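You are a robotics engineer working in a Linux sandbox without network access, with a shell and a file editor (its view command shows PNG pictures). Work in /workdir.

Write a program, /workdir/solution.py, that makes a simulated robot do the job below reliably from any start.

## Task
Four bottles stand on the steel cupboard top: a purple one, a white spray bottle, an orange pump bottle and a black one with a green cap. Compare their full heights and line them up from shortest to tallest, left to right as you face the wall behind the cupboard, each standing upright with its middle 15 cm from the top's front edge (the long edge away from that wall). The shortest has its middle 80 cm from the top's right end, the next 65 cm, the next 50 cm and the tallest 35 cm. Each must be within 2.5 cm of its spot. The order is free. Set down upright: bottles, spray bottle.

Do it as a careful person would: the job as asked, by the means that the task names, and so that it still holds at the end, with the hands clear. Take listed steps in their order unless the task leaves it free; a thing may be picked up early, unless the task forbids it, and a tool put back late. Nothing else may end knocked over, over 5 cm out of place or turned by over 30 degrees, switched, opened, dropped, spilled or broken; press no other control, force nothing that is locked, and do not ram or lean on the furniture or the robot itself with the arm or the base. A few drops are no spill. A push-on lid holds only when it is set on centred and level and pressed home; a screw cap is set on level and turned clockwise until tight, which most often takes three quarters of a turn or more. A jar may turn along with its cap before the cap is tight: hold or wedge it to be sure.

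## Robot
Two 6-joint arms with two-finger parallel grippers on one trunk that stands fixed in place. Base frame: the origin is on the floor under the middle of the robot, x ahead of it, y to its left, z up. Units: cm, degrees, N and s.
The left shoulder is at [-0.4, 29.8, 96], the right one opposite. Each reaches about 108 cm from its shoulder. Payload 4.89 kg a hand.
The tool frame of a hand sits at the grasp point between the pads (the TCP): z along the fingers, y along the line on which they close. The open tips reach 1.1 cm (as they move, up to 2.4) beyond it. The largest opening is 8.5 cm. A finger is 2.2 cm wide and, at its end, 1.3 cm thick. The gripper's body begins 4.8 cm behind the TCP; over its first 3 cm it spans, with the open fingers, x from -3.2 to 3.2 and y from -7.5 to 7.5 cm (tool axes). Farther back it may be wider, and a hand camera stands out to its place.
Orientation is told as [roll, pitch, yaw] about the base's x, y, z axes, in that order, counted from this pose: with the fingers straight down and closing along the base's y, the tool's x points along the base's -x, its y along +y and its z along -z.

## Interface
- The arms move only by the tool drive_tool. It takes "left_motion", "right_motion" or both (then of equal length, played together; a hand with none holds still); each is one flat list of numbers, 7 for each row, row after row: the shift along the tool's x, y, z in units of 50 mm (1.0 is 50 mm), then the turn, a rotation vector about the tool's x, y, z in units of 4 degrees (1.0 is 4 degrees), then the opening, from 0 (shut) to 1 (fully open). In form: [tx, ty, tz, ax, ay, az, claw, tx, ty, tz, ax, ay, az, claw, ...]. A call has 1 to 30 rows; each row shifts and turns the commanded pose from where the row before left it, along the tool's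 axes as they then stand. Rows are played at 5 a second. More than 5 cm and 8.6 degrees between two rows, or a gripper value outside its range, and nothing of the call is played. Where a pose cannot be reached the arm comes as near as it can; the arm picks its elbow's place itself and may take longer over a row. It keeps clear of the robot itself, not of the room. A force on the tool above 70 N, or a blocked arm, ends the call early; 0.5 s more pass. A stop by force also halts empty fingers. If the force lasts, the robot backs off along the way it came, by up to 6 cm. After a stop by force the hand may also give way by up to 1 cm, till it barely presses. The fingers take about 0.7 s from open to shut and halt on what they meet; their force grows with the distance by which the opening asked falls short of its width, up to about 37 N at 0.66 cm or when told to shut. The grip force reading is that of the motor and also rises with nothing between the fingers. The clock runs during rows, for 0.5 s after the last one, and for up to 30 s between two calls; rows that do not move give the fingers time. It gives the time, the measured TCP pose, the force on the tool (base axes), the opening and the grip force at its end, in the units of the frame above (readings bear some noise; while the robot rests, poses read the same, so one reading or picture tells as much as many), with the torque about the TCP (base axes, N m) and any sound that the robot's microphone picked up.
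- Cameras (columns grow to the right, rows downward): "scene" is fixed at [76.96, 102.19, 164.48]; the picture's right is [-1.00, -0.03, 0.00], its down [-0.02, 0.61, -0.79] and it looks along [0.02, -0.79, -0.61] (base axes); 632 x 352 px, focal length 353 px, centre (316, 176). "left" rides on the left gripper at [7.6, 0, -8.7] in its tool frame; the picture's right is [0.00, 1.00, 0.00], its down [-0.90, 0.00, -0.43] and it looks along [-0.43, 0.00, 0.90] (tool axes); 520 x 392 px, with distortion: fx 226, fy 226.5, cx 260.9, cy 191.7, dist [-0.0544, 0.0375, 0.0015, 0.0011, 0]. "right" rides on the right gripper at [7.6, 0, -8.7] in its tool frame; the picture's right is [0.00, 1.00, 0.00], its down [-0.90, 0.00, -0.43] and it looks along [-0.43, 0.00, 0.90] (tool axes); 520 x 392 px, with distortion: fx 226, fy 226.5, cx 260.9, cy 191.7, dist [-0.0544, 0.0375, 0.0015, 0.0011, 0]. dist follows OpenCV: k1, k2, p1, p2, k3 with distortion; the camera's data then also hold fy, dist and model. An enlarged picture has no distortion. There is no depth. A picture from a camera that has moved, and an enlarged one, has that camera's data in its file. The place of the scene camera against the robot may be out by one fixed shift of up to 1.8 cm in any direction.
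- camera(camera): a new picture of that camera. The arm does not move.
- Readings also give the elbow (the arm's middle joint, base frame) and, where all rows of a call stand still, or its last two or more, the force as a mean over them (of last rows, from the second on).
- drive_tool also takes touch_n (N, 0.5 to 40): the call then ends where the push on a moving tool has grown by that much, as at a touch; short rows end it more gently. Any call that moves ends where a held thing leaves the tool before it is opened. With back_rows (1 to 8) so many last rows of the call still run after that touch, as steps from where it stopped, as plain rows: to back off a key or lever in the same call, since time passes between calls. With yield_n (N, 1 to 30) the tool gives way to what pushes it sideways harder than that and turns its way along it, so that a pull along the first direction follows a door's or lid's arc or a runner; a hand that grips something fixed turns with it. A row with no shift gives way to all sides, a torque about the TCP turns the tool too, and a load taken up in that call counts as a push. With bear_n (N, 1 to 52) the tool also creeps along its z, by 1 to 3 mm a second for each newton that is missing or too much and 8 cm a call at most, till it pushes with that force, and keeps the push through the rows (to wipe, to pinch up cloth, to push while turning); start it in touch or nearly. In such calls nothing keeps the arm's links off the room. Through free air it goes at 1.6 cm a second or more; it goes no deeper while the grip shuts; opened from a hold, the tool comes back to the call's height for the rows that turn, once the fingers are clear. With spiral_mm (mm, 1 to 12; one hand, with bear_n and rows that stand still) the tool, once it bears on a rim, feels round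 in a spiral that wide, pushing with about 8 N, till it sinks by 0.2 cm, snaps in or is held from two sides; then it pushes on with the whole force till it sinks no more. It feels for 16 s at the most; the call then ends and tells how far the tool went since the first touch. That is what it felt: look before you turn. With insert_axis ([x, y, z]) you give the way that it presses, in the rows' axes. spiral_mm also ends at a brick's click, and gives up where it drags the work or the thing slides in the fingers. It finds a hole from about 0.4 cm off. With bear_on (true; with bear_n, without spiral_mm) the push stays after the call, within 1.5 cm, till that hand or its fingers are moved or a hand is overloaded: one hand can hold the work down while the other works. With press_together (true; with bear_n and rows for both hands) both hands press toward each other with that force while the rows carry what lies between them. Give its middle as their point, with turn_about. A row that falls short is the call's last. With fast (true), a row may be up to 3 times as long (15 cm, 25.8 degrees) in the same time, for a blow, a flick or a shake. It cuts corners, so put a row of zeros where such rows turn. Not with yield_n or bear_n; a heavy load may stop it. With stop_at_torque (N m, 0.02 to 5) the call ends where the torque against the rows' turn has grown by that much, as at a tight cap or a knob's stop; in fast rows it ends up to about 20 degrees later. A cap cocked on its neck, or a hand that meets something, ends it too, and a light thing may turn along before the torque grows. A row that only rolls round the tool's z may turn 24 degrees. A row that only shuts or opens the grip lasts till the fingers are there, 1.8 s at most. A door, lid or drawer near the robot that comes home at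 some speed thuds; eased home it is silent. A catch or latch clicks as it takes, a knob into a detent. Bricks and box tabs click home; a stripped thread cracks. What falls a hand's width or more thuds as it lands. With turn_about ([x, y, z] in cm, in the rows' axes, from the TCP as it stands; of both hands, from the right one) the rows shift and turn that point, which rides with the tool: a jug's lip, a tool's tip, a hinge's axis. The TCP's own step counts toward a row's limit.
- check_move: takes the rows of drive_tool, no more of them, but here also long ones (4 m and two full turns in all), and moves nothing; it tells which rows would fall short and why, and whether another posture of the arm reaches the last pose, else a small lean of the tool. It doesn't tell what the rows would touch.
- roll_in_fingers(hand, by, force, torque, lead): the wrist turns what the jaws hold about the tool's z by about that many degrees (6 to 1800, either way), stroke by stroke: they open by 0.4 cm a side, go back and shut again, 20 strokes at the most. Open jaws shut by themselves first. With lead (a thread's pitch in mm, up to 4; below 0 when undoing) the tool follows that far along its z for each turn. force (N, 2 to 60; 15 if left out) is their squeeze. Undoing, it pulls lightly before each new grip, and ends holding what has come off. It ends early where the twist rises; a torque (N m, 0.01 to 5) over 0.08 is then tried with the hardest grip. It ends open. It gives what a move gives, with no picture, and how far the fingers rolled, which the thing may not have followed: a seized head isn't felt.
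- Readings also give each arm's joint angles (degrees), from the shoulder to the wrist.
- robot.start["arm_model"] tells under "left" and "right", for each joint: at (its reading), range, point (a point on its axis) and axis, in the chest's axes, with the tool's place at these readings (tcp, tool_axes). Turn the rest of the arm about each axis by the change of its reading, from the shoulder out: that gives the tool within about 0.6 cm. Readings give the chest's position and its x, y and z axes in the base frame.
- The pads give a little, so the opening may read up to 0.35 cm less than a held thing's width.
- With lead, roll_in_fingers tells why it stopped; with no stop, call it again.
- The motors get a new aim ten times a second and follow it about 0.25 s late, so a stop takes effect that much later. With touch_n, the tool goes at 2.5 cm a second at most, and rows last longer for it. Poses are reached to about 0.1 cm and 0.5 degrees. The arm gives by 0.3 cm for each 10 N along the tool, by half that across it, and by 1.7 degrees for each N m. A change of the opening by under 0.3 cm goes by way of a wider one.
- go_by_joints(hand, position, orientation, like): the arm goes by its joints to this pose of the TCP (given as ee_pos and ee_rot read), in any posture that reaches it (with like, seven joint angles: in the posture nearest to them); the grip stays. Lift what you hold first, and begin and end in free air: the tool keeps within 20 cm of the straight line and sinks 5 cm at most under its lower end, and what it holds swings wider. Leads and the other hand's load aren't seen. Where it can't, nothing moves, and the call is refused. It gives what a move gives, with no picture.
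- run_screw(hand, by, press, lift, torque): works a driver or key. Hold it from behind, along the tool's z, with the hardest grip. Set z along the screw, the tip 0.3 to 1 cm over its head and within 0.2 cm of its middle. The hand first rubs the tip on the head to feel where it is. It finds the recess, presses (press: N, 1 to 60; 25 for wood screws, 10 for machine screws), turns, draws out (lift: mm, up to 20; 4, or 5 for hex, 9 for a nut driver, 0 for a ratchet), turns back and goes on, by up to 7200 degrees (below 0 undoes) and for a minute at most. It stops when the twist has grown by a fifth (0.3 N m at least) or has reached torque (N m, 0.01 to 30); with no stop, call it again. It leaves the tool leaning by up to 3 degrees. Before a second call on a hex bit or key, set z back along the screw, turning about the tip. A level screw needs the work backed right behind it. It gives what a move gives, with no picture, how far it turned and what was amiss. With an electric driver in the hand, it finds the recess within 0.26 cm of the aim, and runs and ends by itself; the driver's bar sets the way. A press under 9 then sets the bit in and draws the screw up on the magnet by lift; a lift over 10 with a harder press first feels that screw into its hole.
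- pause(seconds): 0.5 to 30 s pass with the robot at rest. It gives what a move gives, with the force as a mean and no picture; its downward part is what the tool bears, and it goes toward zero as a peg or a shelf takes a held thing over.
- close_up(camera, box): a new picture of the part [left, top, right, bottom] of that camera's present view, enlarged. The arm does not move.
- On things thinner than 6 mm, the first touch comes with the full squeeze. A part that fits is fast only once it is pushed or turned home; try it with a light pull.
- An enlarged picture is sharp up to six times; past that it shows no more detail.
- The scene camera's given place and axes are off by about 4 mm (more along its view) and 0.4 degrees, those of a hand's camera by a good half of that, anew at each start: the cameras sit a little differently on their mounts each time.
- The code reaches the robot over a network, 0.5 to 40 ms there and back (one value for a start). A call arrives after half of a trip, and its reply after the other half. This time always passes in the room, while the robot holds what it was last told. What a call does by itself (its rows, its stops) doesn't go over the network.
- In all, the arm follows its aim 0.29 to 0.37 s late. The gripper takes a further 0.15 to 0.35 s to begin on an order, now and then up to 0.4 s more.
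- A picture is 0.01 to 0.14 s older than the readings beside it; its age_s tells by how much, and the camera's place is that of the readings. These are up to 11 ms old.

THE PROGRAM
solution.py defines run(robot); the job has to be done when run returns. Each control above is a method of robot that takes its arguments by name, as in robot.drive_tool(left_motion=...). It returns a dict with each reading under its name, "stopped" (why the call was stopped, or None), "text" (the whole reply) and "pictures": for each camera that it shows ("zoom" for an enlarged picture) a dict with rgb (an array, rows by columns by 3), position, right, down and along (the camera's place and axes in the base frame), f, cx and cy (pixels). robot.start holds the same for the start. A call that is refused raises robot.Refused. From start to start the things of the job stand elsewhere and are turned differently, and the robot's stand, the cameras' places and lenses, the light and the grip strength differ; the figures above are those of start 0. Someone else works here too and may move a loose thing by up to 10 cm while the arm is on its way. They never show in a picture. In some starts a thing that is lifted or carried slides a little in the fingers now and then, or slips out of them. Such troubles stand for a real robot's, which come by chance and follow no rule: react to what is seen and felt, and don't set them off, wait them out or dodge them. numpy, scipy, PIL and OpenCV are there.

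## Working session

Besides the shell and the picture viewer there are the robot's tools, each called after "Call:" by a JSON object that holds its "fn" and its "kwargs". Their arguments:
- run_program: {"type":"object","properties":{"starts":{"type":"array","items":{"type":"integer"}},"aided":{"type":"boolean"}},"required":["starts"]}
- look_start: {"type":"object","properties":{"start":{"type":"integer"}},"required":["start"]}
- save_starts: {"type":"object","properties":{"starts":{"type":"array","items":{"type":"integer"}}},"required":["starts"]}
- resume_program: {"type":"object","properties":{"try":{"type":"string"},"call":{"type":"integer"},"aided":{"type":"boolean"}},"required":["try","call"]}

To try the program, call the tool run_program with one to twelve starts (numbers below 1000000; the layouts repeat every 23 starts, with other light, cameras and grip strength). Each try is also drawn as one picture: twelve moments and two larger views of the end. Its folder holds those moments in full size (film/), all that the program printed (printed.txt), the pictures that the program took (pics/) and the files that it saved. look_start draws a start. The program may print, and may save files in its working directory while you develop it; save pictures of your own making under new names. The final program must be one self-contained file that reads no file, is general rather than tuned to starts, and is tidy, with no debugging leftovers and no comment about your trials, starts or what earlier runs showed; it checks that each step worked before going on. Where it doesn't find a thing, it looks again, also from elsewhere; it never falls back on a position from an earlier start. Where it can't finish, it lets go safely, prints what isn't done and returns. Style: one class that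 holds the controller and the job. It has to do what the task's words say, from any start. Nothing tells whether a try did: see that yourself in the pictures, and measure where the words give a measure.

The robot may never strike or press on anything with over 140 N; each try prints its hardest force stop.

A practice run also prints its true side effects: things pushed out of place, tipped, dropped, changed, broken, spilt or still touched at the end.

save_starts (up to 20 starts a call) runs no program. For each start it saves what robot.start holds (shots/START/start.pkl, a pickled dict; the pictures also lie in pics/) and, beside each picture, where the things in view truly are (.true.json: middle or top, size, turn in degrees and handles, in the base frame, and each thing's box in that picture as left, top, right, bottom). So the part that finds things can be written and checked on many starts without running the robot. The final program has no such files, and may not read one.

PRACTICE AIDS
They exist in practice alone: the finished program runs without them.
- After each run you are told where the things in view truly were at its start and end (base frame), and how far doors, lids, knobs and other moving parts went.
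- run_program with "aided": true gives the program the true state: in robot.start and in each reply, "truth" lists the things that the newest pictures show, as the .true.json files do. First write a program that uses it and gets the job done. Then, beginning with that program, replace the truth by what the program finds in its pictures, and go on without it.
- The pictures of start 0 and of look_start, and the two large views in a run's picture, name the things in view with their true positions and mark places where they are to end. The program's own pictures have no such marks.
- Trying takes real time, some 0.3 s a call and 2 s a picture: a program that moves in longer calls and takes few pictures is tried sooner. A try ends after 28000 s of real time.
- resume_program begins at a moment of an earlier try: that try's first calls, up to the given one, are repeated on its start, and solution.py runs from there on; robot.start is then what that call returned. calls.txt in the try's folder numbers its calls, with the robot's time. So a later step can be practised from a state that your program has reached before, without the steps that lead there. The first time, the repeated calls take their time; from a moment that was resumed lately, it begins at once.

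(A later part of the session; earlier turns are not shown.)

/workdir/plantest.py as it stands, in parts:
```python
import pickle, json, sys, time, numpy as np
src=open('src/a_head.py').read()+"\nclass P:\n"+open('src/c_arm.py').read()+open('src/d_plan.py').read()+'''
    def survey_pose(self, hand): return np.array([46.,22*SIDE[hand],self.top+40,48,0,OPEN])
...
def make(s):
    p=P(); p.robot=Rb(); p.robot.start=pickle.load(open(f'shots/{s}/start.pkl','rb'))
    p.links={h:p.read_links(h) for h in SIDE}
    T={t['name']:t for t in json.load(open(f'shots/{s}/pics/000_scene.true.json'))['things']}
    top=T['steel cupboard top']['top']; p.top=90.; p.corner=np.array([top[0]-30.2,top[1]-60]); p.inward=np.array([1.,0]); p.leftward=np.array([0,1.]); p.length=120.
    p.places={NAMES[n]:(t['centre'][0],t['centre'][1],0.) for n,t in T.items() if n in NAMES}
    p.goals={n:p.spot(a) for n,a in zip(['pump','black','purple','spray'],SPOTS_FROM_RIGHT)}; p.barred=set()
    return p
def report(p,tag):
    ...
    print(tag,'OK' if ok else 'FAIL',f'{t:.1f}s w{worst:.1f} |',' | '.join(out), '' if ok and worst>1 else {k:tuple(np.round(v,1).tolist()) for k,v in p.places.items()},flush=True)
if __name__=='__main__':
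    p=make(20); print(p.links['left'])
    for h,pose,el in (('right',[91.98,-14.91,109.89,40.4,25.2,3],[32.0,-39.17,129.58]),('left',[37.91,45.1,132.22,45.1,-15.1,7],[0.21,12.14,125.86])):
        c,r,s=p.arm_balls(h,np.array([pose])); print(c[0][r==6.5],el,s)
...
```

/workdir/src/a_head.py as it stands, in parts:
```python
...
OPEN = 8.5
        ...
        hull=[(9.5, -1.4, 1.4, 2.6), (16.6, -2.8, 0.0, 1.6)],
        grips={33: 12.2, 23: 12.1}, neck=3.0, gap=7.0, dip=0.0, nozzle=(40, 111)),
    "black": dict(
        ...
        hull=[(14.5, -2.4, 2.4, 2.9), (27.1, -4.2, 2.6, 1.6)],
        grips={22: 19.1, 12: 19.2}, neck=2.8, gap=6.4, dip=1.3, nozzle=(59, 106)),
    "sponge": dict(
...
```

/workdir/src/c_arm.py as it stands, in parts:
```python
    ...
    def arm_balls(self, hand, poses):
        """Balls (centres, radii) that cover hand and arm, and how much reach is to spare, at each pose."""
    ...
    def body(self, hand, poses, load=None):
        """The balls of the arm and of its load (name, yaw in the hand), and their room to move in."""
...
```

```bash
cd /workdir; for s in 5 8 10 16 2 20; do echo == $s; grep -v '^ *$' runs/010_start$s/printed.txt | grep -E 'VARIANT|DROP|caught|opened|lowered|FELL|shut' | sed -E 's/tcp \[[^]]*\] err \[[^]]*\] //; s/t=[0-9.]+ //; s/  +/ /g' | cut -c1-150; done
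```

```text
== 5
VARIANT spray {'grips': {0: 18.7}, 'dip': 0.7} None
VARIANT pump {'grips': {38: 5.0}, 'neck': 7.8, 'gap': 8.5, 'nozzle': (60, 120)} ('left', 38, np.float64(0.0))
 shut F [0.6, 0.6, -0.4] T [-0.01, 0.02, -0.01] gap 7.73 19.8 | rel [-0.1 0. ] foot 90.0 hang 5.0 tilt 0 yaw 90.0 
 DROP F [-0.5, -1.8, 0.3] T [-0.05, -0.01, -0.02] gap 7.96 0.3 | rel [-0.4 -0.2] foot 90.0 hang 8.5 tilt 0 yaw 89.0 
 caught F [0.3, 1.2, -0.7] T [-0.04, -0.01, -0.02] gap 7.6 19.9 | rel [-0.5 -0. ] foot 90.0 hang 8.5 tilt 0 yaw 90.0 
 opened F [0.0, 0.2, -0.4] T [-0.02, -0.03, -0.02] gap 8.51 0.1 | rel [-0.5 -0. ] foot 90.0 hang 8.5 tilt 0 yaw 90.0 
 lowered F [0.1, 0.5, -0.5] T [0.01, 0.02, -0.04] gap 8.51 0.2 | rel [-0.4 0. ] foot 90.0 hang 4.9 tilt 0 yaw 90.0 
 reshut F [-0.9, 0.0, 0.5] T [0.0, -0.04, 0.01] gap 7.72 19.2 | rel [-0.1 -0. ] foot 90.0 hang 5.0 tilt 0 yaw 89.0 
 DROP F [0.6, -1.5, -0.2] T [-0.05, -0.02, -0.01] gap 7.96 0.9 | rel [-1.3 -0.3] foot 90.0 hang 8.5 tilt 0 yaw 119.0 
 caught F [2.2, -0.6, 4.0] T [0.14, 0.05, -0.01] gap 6.46 18.9 | rel [-1.3 0.4] foot 90.0 hang 8.7 tilt 1 yaw 125.0 
 opened F [0.4, -0.4, -0.6] T [-0.02, 0.02, -0.04] gap 8.46 0.2 | rel [-1.3 0.3] foot 90.0 hang 8.7 tilt 0 yaw 126.0 
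 lowered F [0.2, -0.9, 0.4] T [-0.01, -0.01, 0.0] gap 8.46 0.1 | rel [-1.1 0.2] foot 90.0 hang 5.7 tilt 0 yaw 126.0 
 reshut F [-0.2, 0.1, 0.5] T [0.02, 0.0, 0.02] gap 7.22 19.6 | rel [-0. 0.] foot 90.0 hang 5.1 tilt 0 yaw 126.0 
 DROP F [0.0, -0.9, -0.2] T [-0.05, -0.02, 0.03] gap 7.49 0.1 | rel [-0.8 -0.7] foot 90.0 hang 8.4 tilt 0 yaw 149.0 
 caught F [0.5, -1.8, 2.2] T [0.04, 0.03, 0.0] gap 5.43 18.9 | rel [-0.8 0.1] foot 90.0 hang 8.5 tilt 0 yaw 158.0 
 opened F [0.5, 0.7, 0.6] T [0.02, -0.02, 0.0] gap 8.5 0.0 | rel [-0.8 0.1] foot 90.0 hang 8.4 tilt 0 yaw 158.0 
 lowered F [0.4, -0.2, -1.0] T [-0.02, 0.02, -0.03] gap 8.5 0.1 | rel [-0.7 0.1] foot 90.0 hang 5.6 tilt 0 yaw 158.0 
 reshut F [0.4, -0.5, 1.6] T [0.04, 0.01, -0.04] gap 5.29 19.1 | rel [ 0.4 -0. ] foot 90.0 hang 5.1 tilt 0 yaw 166.0 
== 8
VARIANT spray {'grips': {0: 18.7}, 'dip': 0.7} ('left', 0, np.float64(-10.0))
 shut F [1.2, 2.2, 0.5] T [0.04, 0.01, 0.03] gap 3.1 20.9 | rel [ 0.1 -0.2] foot 90.0 hang 18.7 tilt 1 yaw 90.0 
 DROP F [0.8, 1.3, 2.0] T [0.12, -0.01, 0.01] gap 3.4 3.0 | rel [0.7 0.8] foot 89.7 hang 22.5 tilt 9 yaw 88.0 
 caught F [-0.7, 0.6, 2.5] T [-0.03, 0.0, 0.0] gap 3.4 20.8 | rel [0.6 0.8] foot 89.6 hang 22.6 tilt 9 yaw 88.0 
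 opened F [0.1, 1.4, -0.7] T [0.05, 0.01, 0.03] gap 3.77 0.0 | rel [0.6 0.9] foot 89.7 hang 22.4 tilt 8 yaw 88.0 
 lowered F [0.4, 1.8, 0.4] T [0.02, -0.01, 0.03] gap 3.78 0.7 | rel [0.6 0.9] foot 89.7 hang 21.1 tilt 8 yaw 88.0 
 reshut F [0.2, 4.4, 7.3] T [0.34, -0.07, 0.05] gap 3.22 22.0 | rel [0.3 0.1] foot 89.7 hang 19.3 tilt 6 yaw 88.0 
 DROP F [-0.3, 1.9, 1.6] T [0.21, -0.02, 0.01] gap 3.49 5.7 | rel [0.9 1.1] foot 89.6 hang 22.6 tilt 11 yaw 85.0 
 caught F [0.3, 1.0, 2.9] T [0.02, -0.02, 0.03] gap 3.49 21.1 | rel [0.9 1.1] foot 89.6 hang 22.6 tilt 11 yaw 85.0 
 opened F [1.0, 0.5, -0.6] T [0.02, 0.0, 0.0] gap 3.8 0.0 | rel [0.9 1.2] foot 89.6 hang 22.5 tilt 11 yaw 85.0 
 lowered F [0.3, 0.7, -0.3] T [0.01, 0.02, 0.03] gap 3.83 0.1 | rel [0.8 1.1] foot 89.6 hang 21.3 tilt 10 yaw 85.0 
 reshut F [1.4, 2.7, 7.3] T [0.4, -0.05, 0.0] gap 3.4 22.0 | rel [0.2 0.2] foot 89.7 hang 19.2 tilt 8 yaw 86.0 
 DROP F [-0.4, 0.5, -0.6] T [-0.02, 0.0, -0.01] gap 3.42 3.6 | rel [1. 0.8] foot 89.6 hang 22.7 tilt 9 yaw 89.0 
 caught F [-0.1, 1.2, 0.1] T [-0.03, 0.01, 0.03] gap 3.42 21.3 | rel [1. 0.9] foot 89.6 hang 22.7 tilt 9 yaw 89.0 
 opened F [0.2, 0.0, -1.4] T [-0.04, -0.03, -0.01] gap 3.78 0.0 | rel [0.9 0.9] foot 89.6 hang 22.7 tilt 9 yaw 89.0 
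 lowered F [-0.1, 2.0, 1.0] T [0.06, 0.01, 0.02] gap 3.83 0.7 | rel [0.8 0.9] foot 89.6 hang 21.3 tilt 9 yaw 90.0 
 reshut F [0.6, 4.2, 5.9] T [0.37, -0.03, -0.02] gap 3.31 21.6 | rel [0.4 0.1] foot 89.7 hang 19.2 tilt 7 yaw 89.0 
VARIANT pump {'grips': {38: 5.0}, 'neck': 7.8, 'gap': 8.5, 'nozzle': (60, 120)} ('left', 38, np.float64(0.0))
 shut F [0.0, -0.6, 0.3] T [0.04, 0.01, 0.02] gap 7.74 21.8 | rel [0. 0.] foot 90.0 hang 4.8 tilt 0 yaw 90.0 
 DROP F [0.7, -0.1, 0.0] T [0.0, 0.0, 0.01] gap 7.95 0.5 | rel [-0.7 -0.2] foot 90.0 hang 8.3 tilt 0 yaw 86.0 
 caught F [0.2, 0.1, -0.1] T [0.0, 0.01, -0.02] gap 7.52 21.7 | rel [-0.7 0. ] foot 90.0 hang 8.4 tilt 0 yaw 87.0 
 opened F [0.3, -0.1, -0.5] T [-0.01, -0.01, 0.0] gap 8.5 0.1 | rel [-0.7 0. ] foot 90.0 hang 8.4 tilt 0 yaw 87.0 
 lowered F [-0.4, 0.3, 0.6] T [-0.02, -0.01, -0.02] gap 8.5 0.1 | rel [-0.7 0.1] foot 90.0 hang 4.9 tilt 0 yaw 87.0 
 reshut F [0.3, 0.0, -0.2] T [0.0, -0.01, 0.03] gap 7.71 21.9 | rel [ 0. -0.] foot 90.0 hang 4.9 tilt 0 yaw 87.0 
 DROP F [0.7, -1.1, 0.8] T [-0.06, 0.0, 0.01] gap 7.95 0.9 | rel [ 0.4 -0.2] foot 90.0 hang 8.5 tilt 0 yaw 84.0 
 caught F [-0.2, 0.3, 3.0] T [-0.05, 0.04, -0.01] gap 7.59 21.6 | rel [0.4 0. ] foot 90.0 hang 8.5 tilt 0 yaw 84.0 
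 opened F [0.1, -0.8, 0.3] T [-0.03, -0.04, 0.0] gap 8.54 0.0 | rel [0.4 0. ] foot 90.0 hang 8.5 tilt 0 yaw 84.0 
 lowered F [0.1, -0.7, -0.3] T [0.0, -0.03, -0.01] gap 8.54 0.0 | rel [0.4 0. ] foot 90.0 hang 4.9 tilt 0 yaw 84.0 
 reshut F [-0.2, -0.1, -0.3] T [0.0, -0.04, 0.02] gap 7.67 21.5 | rel [0. 0.] foot 90.0 hang 4.9 tilt 0 yaw 84.0 
 DROP F [-0.6, -1.0, 0.1] T [-0.04, -0.01, -0.05] gap 7.91 0.6 | rel [ 0.7 -0.2] foot 90.0 hang 8.5 tilt 0 yaw 80.0 
 caught F [0.2, 0.3, 0.2] T [0.03, -0.03, -0.03] gap 7.55 21.6 | rel [0.8 0. ] foot 90.0 hang 8.6 tilt 0 yaw 81.0 
 opened F [-0.6, -1.1, 0.2] T [-0.01, 0.02, 0.0] gap 8.51 0.0 | rel [0.8 0. ] foot 90.0 hang 8.6 tilt 0 yaw 81.0 
 lowered F [0.4, 0.1, -0.4] T [0.02, 0.0, -0.04] gap 8.51 0.1 | rel [ 0.7 -0.1] foot 90.0 hang 4.9 tilt 0 yaw 81.0 
 reshut F [-0.3, -0.4, 0.4] T [-0.02, 0.01, 0.03] gap 7.72 21.9 | rel [ 0.1 -0. ] foot 90.0 hang 5.0 tilt 0 yaw 81.0 
== 10
VARIANT spray {'grips': {0: 18.7}, 'dip': 0.7} ('right', 0, np.float64(0.0))
 shut F [-0.4, 1.9, 2.6] T [0.13, 0.01, -0.03] gap 3.09 26.0 | rel [-0. -0.2] foot 90.0 hang 18.7 tilt 1 yaw 90.0 
 DROP F [0.1, 2.2, -1.1] T [0.09, -0.05, 0.01] gap 3.45 3.5 | rel [0.4 0.9] foot 89.6 hang 22.6 tilt 9 yaw 93.0 
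 caught F [-0.2, 1.9, 0.1] T [-0.06, 0.03, -0.01] gap 3.45 25.3 | rel [0.4 0.8] foot 89.6 hang 22.6 tilt 9 yaw 93.0 
 opened F [0.8, 1.4, -0.6] T [-0.01, -0.03, 0.03] gap 3.76 0.0 | rel [0.5 0.9] foot 89.6 hang 22.6 tilt 8 yaw 93.0 
 lowered F [-1.1, 1.1, 0.6] T [0.01, 0.0, 0.01] gap 3.78 0.6 | rel [0.5 0.9] foot 89.6 hang 21.2 tilt 8 yaw 93.0 
 reshut F [-0.1, 4.7, 8.7] T [0.42, 0.06, -0.02] gap 3.2 27.1 | rel [0.1 0.2] foot 89.7 hang 19.4 tilt 7 yaw 94.0 
 DROP F [1.1, 1.6, 2.3] T [0.18, -0.02, 0.03] gap 3.47 7.7 | rel [0.9 1.1] foot 89.6 hang 22.7 tilt 10 yaw 89.0 
 caught F [0.2, 2.7, 2.7] T [0.23, -0.06, 0.01] gap 3.47 25.9 | rel [0.9 1.1] foot 89.6 hang 22.7 tilt 10 yaw 89.0 
 opened F [0.1, 1.0, 0.2] T [0.01, -0.03, 0.0] gap 3.8 0.1 | rel [0.9 1.2] foot 89.6 hang 22.6 tilt 10 yaw 88.0 
 lowered F [0.9, 1.2, 1.0] T [0.02, 0.01, 0.0] gap 3.84 0.0 | rel [0.9 1.2] foot 89.6 hang 21.3 tilt 10 yaw 89.0 
 reshut F [0.4, 4.2, 10.6] T [0.42, -0.07, 0.01] gap 3.26 26.5 | rel [0.7 0.3] foot 89.7 hang 19.5 tilt 8 yaw 88.0 
 DROP F [-0.3, 1.0, 1.2] T [0.17, 0.0, -0.02] gap 3.47 5.2 | rel [0.9 1.1] foot 89.6 hang 22.6 tilt 10 yaw 93.0 
 caught F [-0.7, 1.6, 2.9] T [0.01, 0.03, 0.03] gap 3.47 25.2 | rel [1. 1.1] foot 89.6 hang 22.6 tilt 10 yaw 93.0 
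 opened F [0.5, 2.1, -1.2] T [0.01, -0.02, 0.01] gap 3.79 0.0 | rel [0.9 1.1] foot 89.6 hang 22.5 tilt 10 yaw 94.0 
 lowered F [1.1, 1.5, -0.5] T [0.0, 0.05, -0.01] gap 3.83 1.0 | rel [0.8 1.1] foot 89.5 hang 21.2 tilt 10 yaw 94.0 
 reshut F [-0.4, 4.8, 9.1] T [0.38, 0.04, 0.02] gap 3.3 26.2 | rel [0.5 0.2] foot 89.7 hang 19.3 tilt 8 yaw 94.0 
== 16
VARIANT spray {'grips': {0: 18.7}, 'dip': 0.7} ('left', 0, np.float64(0.0))
 shut F [-0.6, 0.8, 1.5] T [0.0, 0.01, 0.01] gap 3.09 30.7 | rel [-0.1 -0.1] foot 90.0 hang 18.9 tilt 1 yaw 90.0 
 DROP F [0.3, 0.8, 1.2] T [0.03, -0.08, -0.03] gap 3.39 6.8 | rel [-0. 0.6] foot 89.8 hang 22.4 tilt 6 yaw 90.0 
 caught F [-0.3, 0.6, 1.4] T [-0.01, 0.02, 0.04] gap 3.39 29.3 | rel [-0. 0.6] foot 89.8 hang 22.4 tilt 6 yaw 90.0 
 opened F [0.2, 0.0, -4.7] T [-0.13, -0.03, -0.01] gap 3.81 0.0 | rel [-0.1 0.7] foot 89.8 hang 22.4 tilt 6 yaw 90.0 
 lowered F [0.7, 1.6, 1.0] T [0.02, 0.0, 0.01] gap 3.81 0.1 | rel [0.1 0.8] foot 89.8 hang 20.6 tilt 6 yaw 90.0 
 reshut F [0.0, 3.1, 4.3] T [0.17, -0.02, 0.03] gap 3.11 30.8 | rel [ 0.1 -0. ] foot 89.9 hang 19.0 tilt 3 yaw 90.0 
 DROP F [-0.1, 1.2, 1.2] T [0.26, -0.01, 0.01] gap 3.56 10.5 | rel [0.6 1.7] foot 89.5 hang 22.7 tilt 14 yaw 90.0 
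 caught F [-0.5, 2.1, 0.4] T [0.32, 0.0, 0.03] gap 3.56 29.3 | rel [0.6 1.8] foot 89.5 hang 22.7 tilt 14 yaw 90.0 
 opened F [0.0, 1.4, 0.7] T [-0.01, -0.01, 0.01] gap 3.77 0.2 | rel [0.7 1.8] foot 89.5 hang 22.6 tilt 14 yaw 90.0 
 lowered F [-0.9, 1.5, 0.5] T [0.01, 0.03, -0.04] gap 3.79 0.2 | rel [0.9 1.5] foot 89.5 hang 21.2 tilt 15 yaw 90.0 
 reshut F [0.8, 3.3, 4.0] T [0.17, 0.05, 0.02] gap 3.05 30.7 | rel [ 0.4 -0.2] foot 90.0 hang 18.8 tilt 1 yaw 89.0 
 DROP F [0.0, 1.4, 2.7] T [0.27, -0.07, 0.04] gap 3.55 10.5 | rel [1.2 1.6] foot 89.5 hang 22.7 tilt 14 yaw 90.0 
 caught F [0.8, 2.5, 2.7] T [0.21, -0.06, 0.06] gap 3.55 29.8 | rel [1.2 1.6] foot 89.5 hang 22.7 tilt 14 yaw 90.0 
 opened F [-0.1, 1.2, -1.0] T [0.01, 0.02, 0.02] gap 3.75 0.0 | rel [1.1 1.6] foot 89.5 hang 22.6 tilt 14 yaw 90.0 
 lowered F [-0.1, 1.6, 1.0] T [0.02, -0.01, 0.0] gap 3.79 0.0 | rel [1. 1.7] foot 89.5 hang 21.9 tilt 14 yaw 90.0 
 reshut F [1.7, 2.9, 3.6] T [0.29, -0.05, 0.01] gap 3.07 31.0 | rel [ 0.3 -0.1] foot 89.9 hang 19.0 tilt 4 yaw 91.0 
VARIANT pump {'grips': {38: 5.0}, 'neck': 7.8, 'gap': 8.5, 'nozzle': (60, 120)} None
== 2
VARIANT spray {'grips': {0: 18.7}, 'dip': 0.7} ('right', 0, np.float64(0.0))
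 shut F [-1.0, 2.3, 1.1] T [-0.02, 0.0, -0.01] gap 3.05 22.6 | rel [-0. -0.1] foot 90.0 hang 18.8 tilt 1 yaw 90.0 
 DROP F [0.5, 1.6, 1.6] T [0.24, -0.01, 0.01] gap 3.48 7.8 | rel [0.5 1. ] foot 89.6 hang 22.7 tilt 10 yaw 92.0 
 caught F [0.4, 2.3, 2.4] T [0.19, 0.01, 0.03] gap 3.48 22.4 | rel [0.6 1. ] foot 89.6 hang 22.7 tilt 10 yaw 92.0 
 opened F [0.3, 0.9, -0.8] T [0.0, 0.01, 0.02] gap 3.78 0.1 | rel [0.5 1.1] foot 89.6 hang 22.6 tilt 9 yaw 92.0 
 lowered F [-0.6, 2.0, 0.8] T [0.0, -0.03, 0.01] gap 3.78 0.2 | rel [0.6 1.2] foot 89.6 hang 21.3 tilt 9 yaw 92.0 
 reshut F [0.3, 3.9, 7.9] T [0.43, 0.02, 0.0] gap 3.35 22.3 | rel [0.5 0.2] foot 89.8 hang 19.1 tilt 7 yaw 92.0 
 DROP F [-0.2, 1.1, 0.2] T [0.02, 0.03, -0.01] gap 3.52 6.8 | rel [0.9 1.4] foot 89.5 hang 22.6 tilt 12 yaw 98.0 
 caught F [-0.1, 0.8, 0.0] T [-0.07, 0.0, 0.03] gap 3.44 20.5 | rel [0.8 0.9] foot 89.6 hang 22.6 tilt 9 yaw 99.0 
 opened F [0.0, 1.9, -0.7] T [0.01, -0.02, 0.02] gap 3.8 0.9 | rel [0.6 0.9] foot 89.7 hang 22.5 tilt 8 yaw 103.0 
 lowered F [0.0, 0.3, 0.6] T [-0.02, -0.02, 0.02] gap 3.8 0.0 | rel [0.3 1. ] foot 89.6 hang 21.3 tilt 8 yaw 103.0 
 reshut F [0.3, 2.3, 5.5] T [0.13, -0.03, -0.04] gap 3.09 23.1 | rel [ 0.3 -0.1] foot 89.8 hang 19.1 tilt 3 yaw 102.0 
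 DROP F [-0.4, 1.4, 2.7] T [0.12, 0.01, 0.01] gap 3.5 4.5 | rel [0.9 1.1] foot 89.6 hang 22.6 tilt 10 yaw 99.0 
 caught F [-0.4, 0.6, -0.1] T [-0.02, 0.02, 0.02] gap 3.43 22.0 | rel [0.9 1.1] foot 89.6 hang 22.6 tilt 10 yaw 99.0 
 opened F [0.1, 2.0, 0.0] T [0.02, -0.01, 0.0] gap 3.81 0.2 | rel [0.8 1.2] foot 89.6 hang 22.6 tilt 10 yaw 99.0 
 lowered F [-0.2, 2.3, 0.7] T [0.0, 0.02, 0.01] gap 3.81 0.0 | rel [0.6 1.2] foot 89.6 hang 21.3 tilt 10 yaw 99.0 
 reshut F [0.3, 2.8, 6.2] T [0.16, -0.07, 0.02] gap 3.12 22.9 | rel [0.4 0. ] foot 89.8 hang 19.1 tilt 4 yaw 99.0 
VARIANT pump {'grips': {38: 5.0}, 'neck': 7.8, 'gap': 8.5, 'nozzle': (60, 120)} ('right', 38, np.float64(30.0))
 shut F [-0.7, 0.0, -0.1] T [0.03, 0.04, 0.01] gap 7.35 22.7 | rel [0. 0.] foot 90.0 hang 5.0 tilt 0 yaw 90.0 
 DROP F [0.9, -0.1, 0.1] T [0.0, -0.01, 0.0] gap 7.6 0.1 | rel [-0.1 -0. ] foot 90.0 hang 8.5 tilt 0 yaw 94.0 
 caught F [1.1, 0.6, 2.6] T [-0.13, -0.11, 0.02] gap 6.92 22.7 | rel [-0.1 -0.1] foot 90.0 hang 8.7 tilt 1 yaw 92.0 
 opened F [-0.4, -0.8, -1.5] T [0.03, -0.02, -0.01] gap 8.5 0.1 | rel [-0. -0.] foot 90.0 hang 8.6 tilt 0 yaw 92.0 
 lowered F [-1.1, 0.3, 0.1] T [0.0, 0.02, -0.01] gap 8.5 0.1 | rel [0.1 0. ] foot 90.0 hang 5.0 tilt 0 yaw 92.0 
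 reshut F [-1.1, 0.7, 0.1] T [-0.01, -0.01, 0.02] gap 7.2 22.6 | rel [0.1 0. ] foot 90.0 hang 5.0 tilt 0 yaw 92.0 
 DROP F [-0.6, -0.5, -1.1] T [-0.02, -0.02, -0.04] gap 7.46 0.0 | rel [1.7 1. ] foot 90.0 hang 8.6 tilt 0 yaw 84.0 
 caught F [-0.7, -1.7, 4.4] T [0.21, 0.04, 0.07] gap 4.65 22.2 | rel [2.3 2.6] foot 90.0 hang 8.8 tilt 0 yaw 66.0 
 opened F [0.5, -0.6, -1.1] T [0.01, 0.02, 0.02] gap 8.5 0.1 | rel [2.3 2.6] foot 90.0 hang 8.6 tilt 0 yaw 65.0 
 lowered F [0.7, -0.1, 0.8] T [0.04, 0.0, 0.0] gap 8.5 0.0 | rel [2.3 2.6] foot 90.0 hang 5.0 tilt 0 yaw 65.0 
 reshut F [0.7, 0.0, 2.4] T [0.12, -0.05, 0.02] gap 5.89 21.6 | rel [0.1 0.1] foot 90.0 hang 5.1 tilt 1 yaw 62.0 
 DROP F [0.4, 0.1, -0.5] T [-0.03, -0.02, 0.02] gap 5.34 0.1 | rel [2.4 1.8] foot 90.0 hang 8.5 tilt 0 yaw 47.0 
 caught F [-0.6, 0.5, 0.2] T [-0.02, -0.01, 0.02] gap 4.77 23.2 | rel [2.3 2. ] foot 90.0 hang 8.5 tilt 0 yaw 46.0 
 opened F [0.0, -0.1, 0.6] T [0.02, -0.02, 0.02] gap 8.53 0.0 | rel [2.3 2. ] foot 90.0 hang 8.5 tilt 0 yaw 46.0 
 lowered F [-0.5, -0.1, 0.9] T [-0.01, 0.01, -0.02] gap 8.53 0.0 | rel [2.2 2. ] foot 90.0 hang 5.0 tilt 0 yaw 46.0 
 reshut F [0.4, 0.9, 3.3] T [0.17, -0.07, -0.01] gap 4.98 22.2 | rel [0.2 0.1] foot 90.0 hang 5.0 tilt 0 yaw 44.0 
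== 20
VARIANT spray {'grips': {0: 18.7}, 'dip': 0.7} ('left', 0, np.float64(-10.0))
 shut F [0.3, 2.4, 1.7] T [0.09, -0.01, -0.02] gap 3.03 43.9 | rel [ 0. -0.2] foot 90.0 hang 18.8 tilt 1 yaw 90.0 
 DROP F [-0.3, 1.8, 3.1] T [0.25, -0.06, 0.04] gap 3.43 8.6 | rel [0.6 0.9] foot 89.7 hang 22.6 tilt 8 yaw 90.0 
 caught F [0.2, 0.9, 3.0] T [0.04, 0.0, 0.07] gap 3.43 42.2 | rel [0.6 0.8] foot 89.7 hang 22.6 tilt 8 yaw 90.0 
 opened F [0.1, 1.6, -0.9] T [0.0, -0.01, 0.0] gap 3.85 0.1 | rel [0.5 0.9] foot 89.7 hang 22.4 tilt 8 yaw 90.0 
 lowered F [0.5, 1.1, -1.0] T [0.02, 0.02, 0.04] gap 3.85 0.4 | rel [0.7 0.9] foot 89.7 hang 20.9 tilt 8 yaw 89.0 
 reshut F [0.2, 3.5, 4.8] T [0.18, -0.02, 0.0] gap 3.09 44.0 | rel [ 0.2 -0. ] foot 89.9 hang 19.0 tilt 3 yaw 89.0 
 DROP F [-0.3, 1.3, 3.1] T [0.24, -0.07, -0.03] gap 3.46 8.6 | rel [0.7 1.4] foot 89.6 hang 22.7 tilt 12 yaw 89.0 
 caught F [-0.5, 2.6, 3.0] T [0.21, -0.02, 0.02] gap 3.46 41.7 | rel [0.8 1.3] foot 89.6 hang 22.7 tilt 12 yaw 89.0 
 opened F [0.6, 0.5, -0.6] T [0.01, 0.0, 0.0] gap 3.82 0.1 | rel [0.8 1.4] foot 89.6 hang 22.6 tilt 12 yaw 89.0 
 lowered F [-0.1, 1.2, -0.6] T [0.02, -0.03, -0.02] gap 3.83 0.3 | rel [0.8 1.3] foot 89.6 hang 21.5 tilt 12 yaw 89.0 
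 reshut F [-1.2, 1.3, 2.5] T [0.15, -0.02, -0.08] gap 3.08 44.1 | rel [ 0.3 -0.2] foot 90.0 hang 18.7 tilt 0 yaw 89.0 
 DROP F [0.2, 1.6, 4.2] T [0.4, -0.2, 0.02] gap 3.45 17.6 | rel [0.4 1.2] foot 89.7 hang 22.7 tilt 10 yaw 90.0 
 caught F [0.8, 3.2, 3.1] T [0.39, -0.13, 0.01] gap 3.45 42.9 | rel [0.4 1.1] foot 89.7 hang 22.7 tilt 10 yaw 90.0 
 opened F [1.1, 0.4, -1.1] T [0.01, 0.0, -0.03] gap 3.78 0.1 | rel [0.4 1.2] foot 89.7 hang 22.7 tilt 10 yaw 90.0 
 lowered F [0.1, 1.2, -1.2] T [0.01, -0.03, 0.01] gap 3.82 0.8 | rel [0.5 1.2] foot 89.7 hang 21.4 tilt 10 yaw 90.0 
 reshut F [0.6, 2.6, 4.4] T [0.19, -0.03, 0.03] gap 3.02 43.2 | rel [ 0.1 -0.1] foot 89.9 hang 19.0 tilt 2 yaw 90.0 
VARIANT pump {'grips': {38: 5.0}, 'neck': 7.8, 'gap': 8.5, 'nozzle': (60, 120)} ('left', 38, np.float64(0.0))
 shut F [0.7, 1.5, 1.0] T [-0.01, 0.02, -0.02] gap 7.72 43.4 | rel [ 0. -0.] foot 90.0 hang 5.1 tilt 0 yaw 91.0 
 DROP F [0.1, -0.2, 0.2] T [-0.02, 0.06, 0.01] gap 7.93 0.1 | rel [ 0.2 -0.2] foot 90.0 hang 8.5 tilt 0 yaw 90.0 
 caught F [0.1, -0.1, 0.4] T [0.02, 0.01, 0.01] gap 7.63 42.6 | rel [0.3 0. ] foot 90.0 hang 8.5 tilt 0 yaw 91.0 
 opened F [0.0, 0.4, -0.8] T [0.0, -0.01, 0.02] gap 8.53 0.1 | rel [0.3 0. ] foot 90.0 hang 8.5 tilt 0 yaw 91.0 
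 lowered F [-0.4, -0.1, -0.2] T [0.03, 0.0, -0.04] gap 8.53 0.1 | rel [0.2 0.1] foot 90.0 hang 4.9 tilt 0 yaw 91.0 
 reshut F [-0.9, -0.8, 0.8] T [-0.01, 0.0, 0.0] gap 7.73 43.2 | rel [-0.1 0. ] foot 90.0 hang 5.0 tilt 0 yaw 91.0 
 DROP F [-1.5, -1.3, 0.6] T [-0.03, 0.05, -0.01] gap 7.87 1.2 | rel [ 0.3 -0.1] foot 90.0 hang 8.5 tilt 0 yaw 90.0 
 caught F [-0.4, 0.5, 2.1] T [0.03, 0.02, -0.01] gap 7.64 43.2 | rel [0.3 0. ] foot 90.0 hang 8.6 tilt 0 yaw 91.0 
 opened F [-0.2, 0.6, -0.5] T [-0.02, -0.04, 0.02] gap 8.51 0.0 | rel [ 0.3 -0. ] foot 90.0 hang 8.5 tilt 0 yaw 91.0 
 lowered F [-1.0, 0.4, -0.6] T [0.0, 0.0, 0.02] gap 8.51 0.1 | rel [0.3 0. ] foot 90.0 hang 5.0 tilt 0 yaw 91.0 
 reshut F [-1.0, 1.1, 0.6] T [0.0, 0.01, 0.03] gap 7.71 43.0 | rel [0.1 0. ] foot 90.0 hang 5.0 tilt 0 yaw 91.0 
 DROP F [-0.2, -1.0, 0.3] T [0.0, -0.01, -0.01] gap 7.91 0.5 | rel [ 0.1 -0.1] foot 90.0 hang 8.7 tilt 0 yaw 82.0 
 caught F [0.6, -0.2, 3.1] T [0.03, -0.03, -0.04] gap 7.58 43.6 | rel [ 0.2 -0. ] foot 90.0 hang 8.7 tilt 0 yaw 83.0 
 opened F [-0.7, -0.7, 0.3] T [0.0, -0.01, 0.03] gap 8.51 0.1 | rel [ 0.1 -0. ] foot 90.0 hang 8.6 tilt 0 yaw 83.0 
 lowered F [0.7, -0.3, 0.4] T [0.02, 0.0, -0.02] gap 8.51 0.1 | rel [ 0.2 -0.1] foot 90.0 hang 5.0 tilt 0 yaw 83.0 
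 reshut F [0.4, 1.2, 0.2] T [0.0, -0.01, 0.0] gap 7.68 43.3 | rel [ 0.1 -0. ] foot 90.0 hang 5.0 tilt 0 yaw 82.0 
```

```bash
cd /workdir; python3 - <<'EOF'
s=open('src/a_head.py').read()
s=s.replace("grips={33: 12.2, 23: 12.1}, neck=3.0, gap=7.0, dip=0.0, nozzle=(40, 111)","grips={38: 5.0}, neck=7.8, gap=OPEN, dip=0.0, nozzle=(55, 125)")
s=s.replace("grips={22: 19.1, 12: 19.2}, neck=2.8, gap=6.4, dip=1.3","grips={0: 18.8, 11: 18.9, 22: 19.1}, neck=2.8, gap=6.4, dip=1.0")
open('src/a_head.py','w').write(s)
s=open('plantest.py').read()
s=s[:s.index("if __name__")]+'''if __name__=='__main__':
    for s in range(int(sys.argv[1]),23,2): report(make(s),s)
'''
open('plantest.py','w').write(s)
EOF
export OMP_NUM_THREADS=1; (timeout 550 python3 plantest.py 0 > v/p0.txt &  timeout 550 python3 plantest.py 1 > v/p1.txt; wait); cat v/p0.txt v/p1.txt | sort -n | cut -c1-250
```

```text
0 OK 7.1s w3.1 | pum l t38 y0>0 r22 L37 c3.8 | spr r t11 y-10>-10 r22 L38 c4.1 | pur l t32 y0>0 r22 L67 c3.6 | bla r t58 y-20>-20 r22 L62 c3.1 
1 OK 8.5s w2.5 | spr l t11 y-10>-10 r22 L51 c4.0 | pum l t38 y0>0 r22 L37 c3.8 | pur l t32 y-10>-10 r22 L51 c2.5 | bla r t58 y0>0 r22 L51 c2.7 
2 OK 10.7s w1.9 | pum r t38 y30>30 r22 L84 c2.1 | spr r t11 y0>0 r22 L37 c3.4 | bla l t58 y-50>-50 r22 L28 c1.9 | pur l t58 y0>0 r22 L47 c3.7 
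3 OK 16.8s w2.9 | pum l t38 y-30>-30 r22 L48 c3.5 | bla r t32 y0>0 r22 L34 c4.9 | pur* r t32 y10>10 r22 L51 c3.1 | spr r t22 y0>0 r22 L40 c3.0 | pur r t32 y0>0 r22 L44 c2.9 
4 OK 10.3s w0.9 | spr l t11 y0>0 r22 L55 c3.4 | pum l t38 y-10>-10 r22 L31 c3.6 | bla r t20 y40>40 r22 L90 c0.9 | pur l t45 y0>0 r22 L44 c3.6 {'pump': (83.9, 0.2, 0.0), 'black': (105.5, -10.4, 0.0), 'purple': (96.8, 32.4, 0.0), 'spray': (104.3, 15.2,
5 OK 6.9s w2.4 | pur l t32 y0>0 r22 L36 c8.4 | pum l t38 y0>0 r22 L52 c3.3 | spr r t22 y10>10 r22 L14 c3.6 | bla r t58 y-10>-10 r22 L51 c2.4 
6 OK 13.5s w2.4 | spr r t11 y0>0 r22 L10 c2.4 | pum l t38 y0>0 r22 L29 c3.1 | pur l t45 y0>0 r22 L32 c3.0 | bla r t58 y-10>-10 r22 L66 c3.2 
7 OK 19.0s w1.7 | pum l t38 y-10>-10 r22 L31 c3.8 | bla l t32 y0>0 r22 L27 c4.9 | pur l t32 y0>0 r22 L68 c2.8 | spr* l t22 y-30>-20 r22 L38 c1.7 | spr l t11 y-10>-10 r22 L84 c2.4 
8 OK 8.1s w2.1 | pum l t38 y0>0 r22 L21 c3.8 | bla r t32 y0>0 r22 L31 c4.9 | pur l t58 y0>0 r22 L71 c4.0 | spr l t11 y-10>-10 r22 L99 c2.1 
9 OK 42.4s w1.6 | pur l t32 y0>0 r22 L43 c6.3 | bla* r t32 y0>0 r22 L19 c7.1 | pum r t38 y10>10 r22 L75 c1.6 | spr l t22 y10>0 r22 L52 c1.7 | bla r t58 y-10>-10 r22 L53 c2.6 
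10 OK 7.7s w2.6 | spr r t11 y0>0 r22 L20 c7.3 | pur l t32 y0>0 r22 L50 c4.1 | pum r t38 y10>10 r22 L99 c2.6 | bla r t58 y0>0 r22 L70 c3.0 
11 OK 8.4s w3.2 | pum r t38 y10>10 r22 L58 c3.5 | spr r t11 y0>0 r22 L34 c3.7 | pur l t45 y0>0 r22 L43 c3.2 | bla r t58 y-10>-10 r22 L69 c3.4 
12 OK 7.8s w2.2 | pur l t32 y0>0 r22 L43 c9.9 | spr l t11 y-10>-10 r22 L74 c2.7 | pum l t38 y-20>-20 r22 L31 c3.6 | bla r t58 y50>50 r22 L67 c2.2 
13 OK 6.5s w2.2 | pum l t38 y0>0 r22 L15 c3.8 | pur l t32 y0>0 r22 L38 c4.5 | spr l t11 y-10>-10 r22 L103 c2.2 | bla r t58 y-20>-20 r22 L53 c2.6 
14 OK 4.8s w2.4 | pur l t32 y0>0 r22 L33 c8.9 | spr r t22 y10>10 r22 L31 c3.3 | bla r t58 y0>0 r22 L73 c2.9 | pum r t38 y0>10 r22 L93 c2.4 
15 OK 3.9s w1.9 | pum r t38 y20>20 r22 L67 c3.3 | spr l t11 y0>0 r22 L11 c5.0 | bla r t20 y50>50 r22 L90 c1.9 | pur l t45 y0>0 r22 L49 c3.3 
16 OK 3.8s w1.4 | pum r t38 y0>0 r22 L43 c3.8 | spr l t11 y0>0 r22 L89 c2.0 | pur l t32 y0>0 r22 L55 c3.4 | bla l t32 y-30>-30 r22 L28 c1.4 
17 OK 9.4s w2.4 | pum l t38 y-30>-30 r22 L33 c3.0 | bla* r t32 y0>0 r22 L14 c3.5 | spr l t0 y-10>-10 r22 L25 c4.8 | pur l t32 y0>0 r15 L58 c3.2 | bla r t32 y0>0 r22 L60 c2.4 
18 OK 5.7s w1.8 | spr l t11 y-10>-10 r22 L43 c4.4 | pur l t32 y0>0 r22 L40 c4.1 | pum l t38 y-20>-20 r22 L40 c3.8 | bla r t32 y10>10 r22 L54 c1.8 
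19 OK 6.6s w2.6 | pum l t38 y0>0 r22 L48 c3.8 | spr r t11 y10>10 r22 L40 c2.9 | bla r t58 y0>0 r22 L57 c3.1 | pur l t32 y0>0 r22 L53 c2.6 
20 OK 9.9s w2.8 | spr l t11 y-10>-10 r22 L52 c3.6 | pum l t38 y0>0 r22 L29 c3.8 | bla l t32 y-10>-10 r22 L30 c2.8 | pur l t45 y0>0 r22 L53 c3.3 
21 OK 10.2s w1.5 | pum l t38 y0>0 r22 L10 c3.8 | bla l t32 y0>0 r22 L29 c4.9 | pur l t58 y0>0 r22 L50 c3.4 | spr* l t22 y-30>-30 r22 L31 c1.5 | spr l t11 y-10>-10 r22 L84 c2.4 
22 OK 6.4s w1.4 | pur l t32 y0>0 r22 L43 c10.4 | spr l t22 y-10>-10 r22 L83 c1.4 | pum l t38 y0>0 r22 L29 c3.8 | bla r t58 y30>30 r22 L46 c1.9 
```

```bash
cd /workdir; python3 - <<'EOF'
import sys; sys.argv=['x']
from plantest import *
p=make(10)
for tilt,z in ((0,18.8),(5,18.8),(11,18.9),(22,19.1)):
  for x,y in ((69,-15),(90,-10),(47,-15),(102,-20)):
    pose=np.array([[x,y,90+z,tilt,0,3.]])
    c,r,s=p.arm_balls('right',pose); low=c[0][:,2]-r-90
    print(tilt,x,y,'spare',s.round(1),'low',low.min().round(1),c[0][low.argmin()].round(0),'room',p.body('right',pose)[2].round(1))
m=p.robot.start['arm_model']['right']; print(m['range'],m['at'])
EOF
```

```text
0 69 -15 spare [13.5] low 1.8 [ 45. -15.  96.] room [5.8]
0 90 -10 spare [13.7] low 1.8 [ 66. -10.  96.] room [3.3]
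0 47 -15 spare [5.] low 1.8 [ 23. -15.  96.] room [7.5]
0 102 -20 spare [7.1] low 1.8 [ 78. -20.  96.] room [3.3]
5 69 -15 spare [13.5] low 4.0 [ 44. -15.  98.] room [10.9]
5 90 -10 spare [13.7] low 4.0 [ 65. -10.  98.] room [5.5]
5 47 -15 spare [4.3] low 4.0 [ 22. -16.  98.] room [6.8]
5 102 -20 spare [7.6] low 4.0 [ 77. -20.  98.] room [5.5]
11 69 -15 spare [13.6] low 6.8 [ 43. -16. 101.] room [12.1]
11 90 -10 spare [13.8] low 6.8 [ 64. -11. 101.] room [8.3]
11 47 -15 spare [3.9] low 6.8 [ 21. -17. 101.] room [6.4]
11 102 -20 spare [8.] low 6.8 [ 76. -20. 101.] room [8.3]
22 69 -15 spare [13.8] low 12.2 [ 42. -16. 107.] room [14.5]
22 90 -10 spare [14.] low 12.2 [ 63. -11. 107.] room [13.7]
22 47 -15 spare [4.8] low 12.4 [ 20. -18. 107.] room [7.3]
22 102 -20 spare [7.5] low 12.1 [ 75. -21. 107.] room [10.]
[[-170.0, 170.0], [-95.0, 112.0], [0.0, 0.0], [2.0, 164.0], [-66.0, 273.0], [-170.0, 170.0], [-175.0, 175.0]] [3.52, 0.91, 0.0, 82.59, 83.51, 90.0, 3.52]
```

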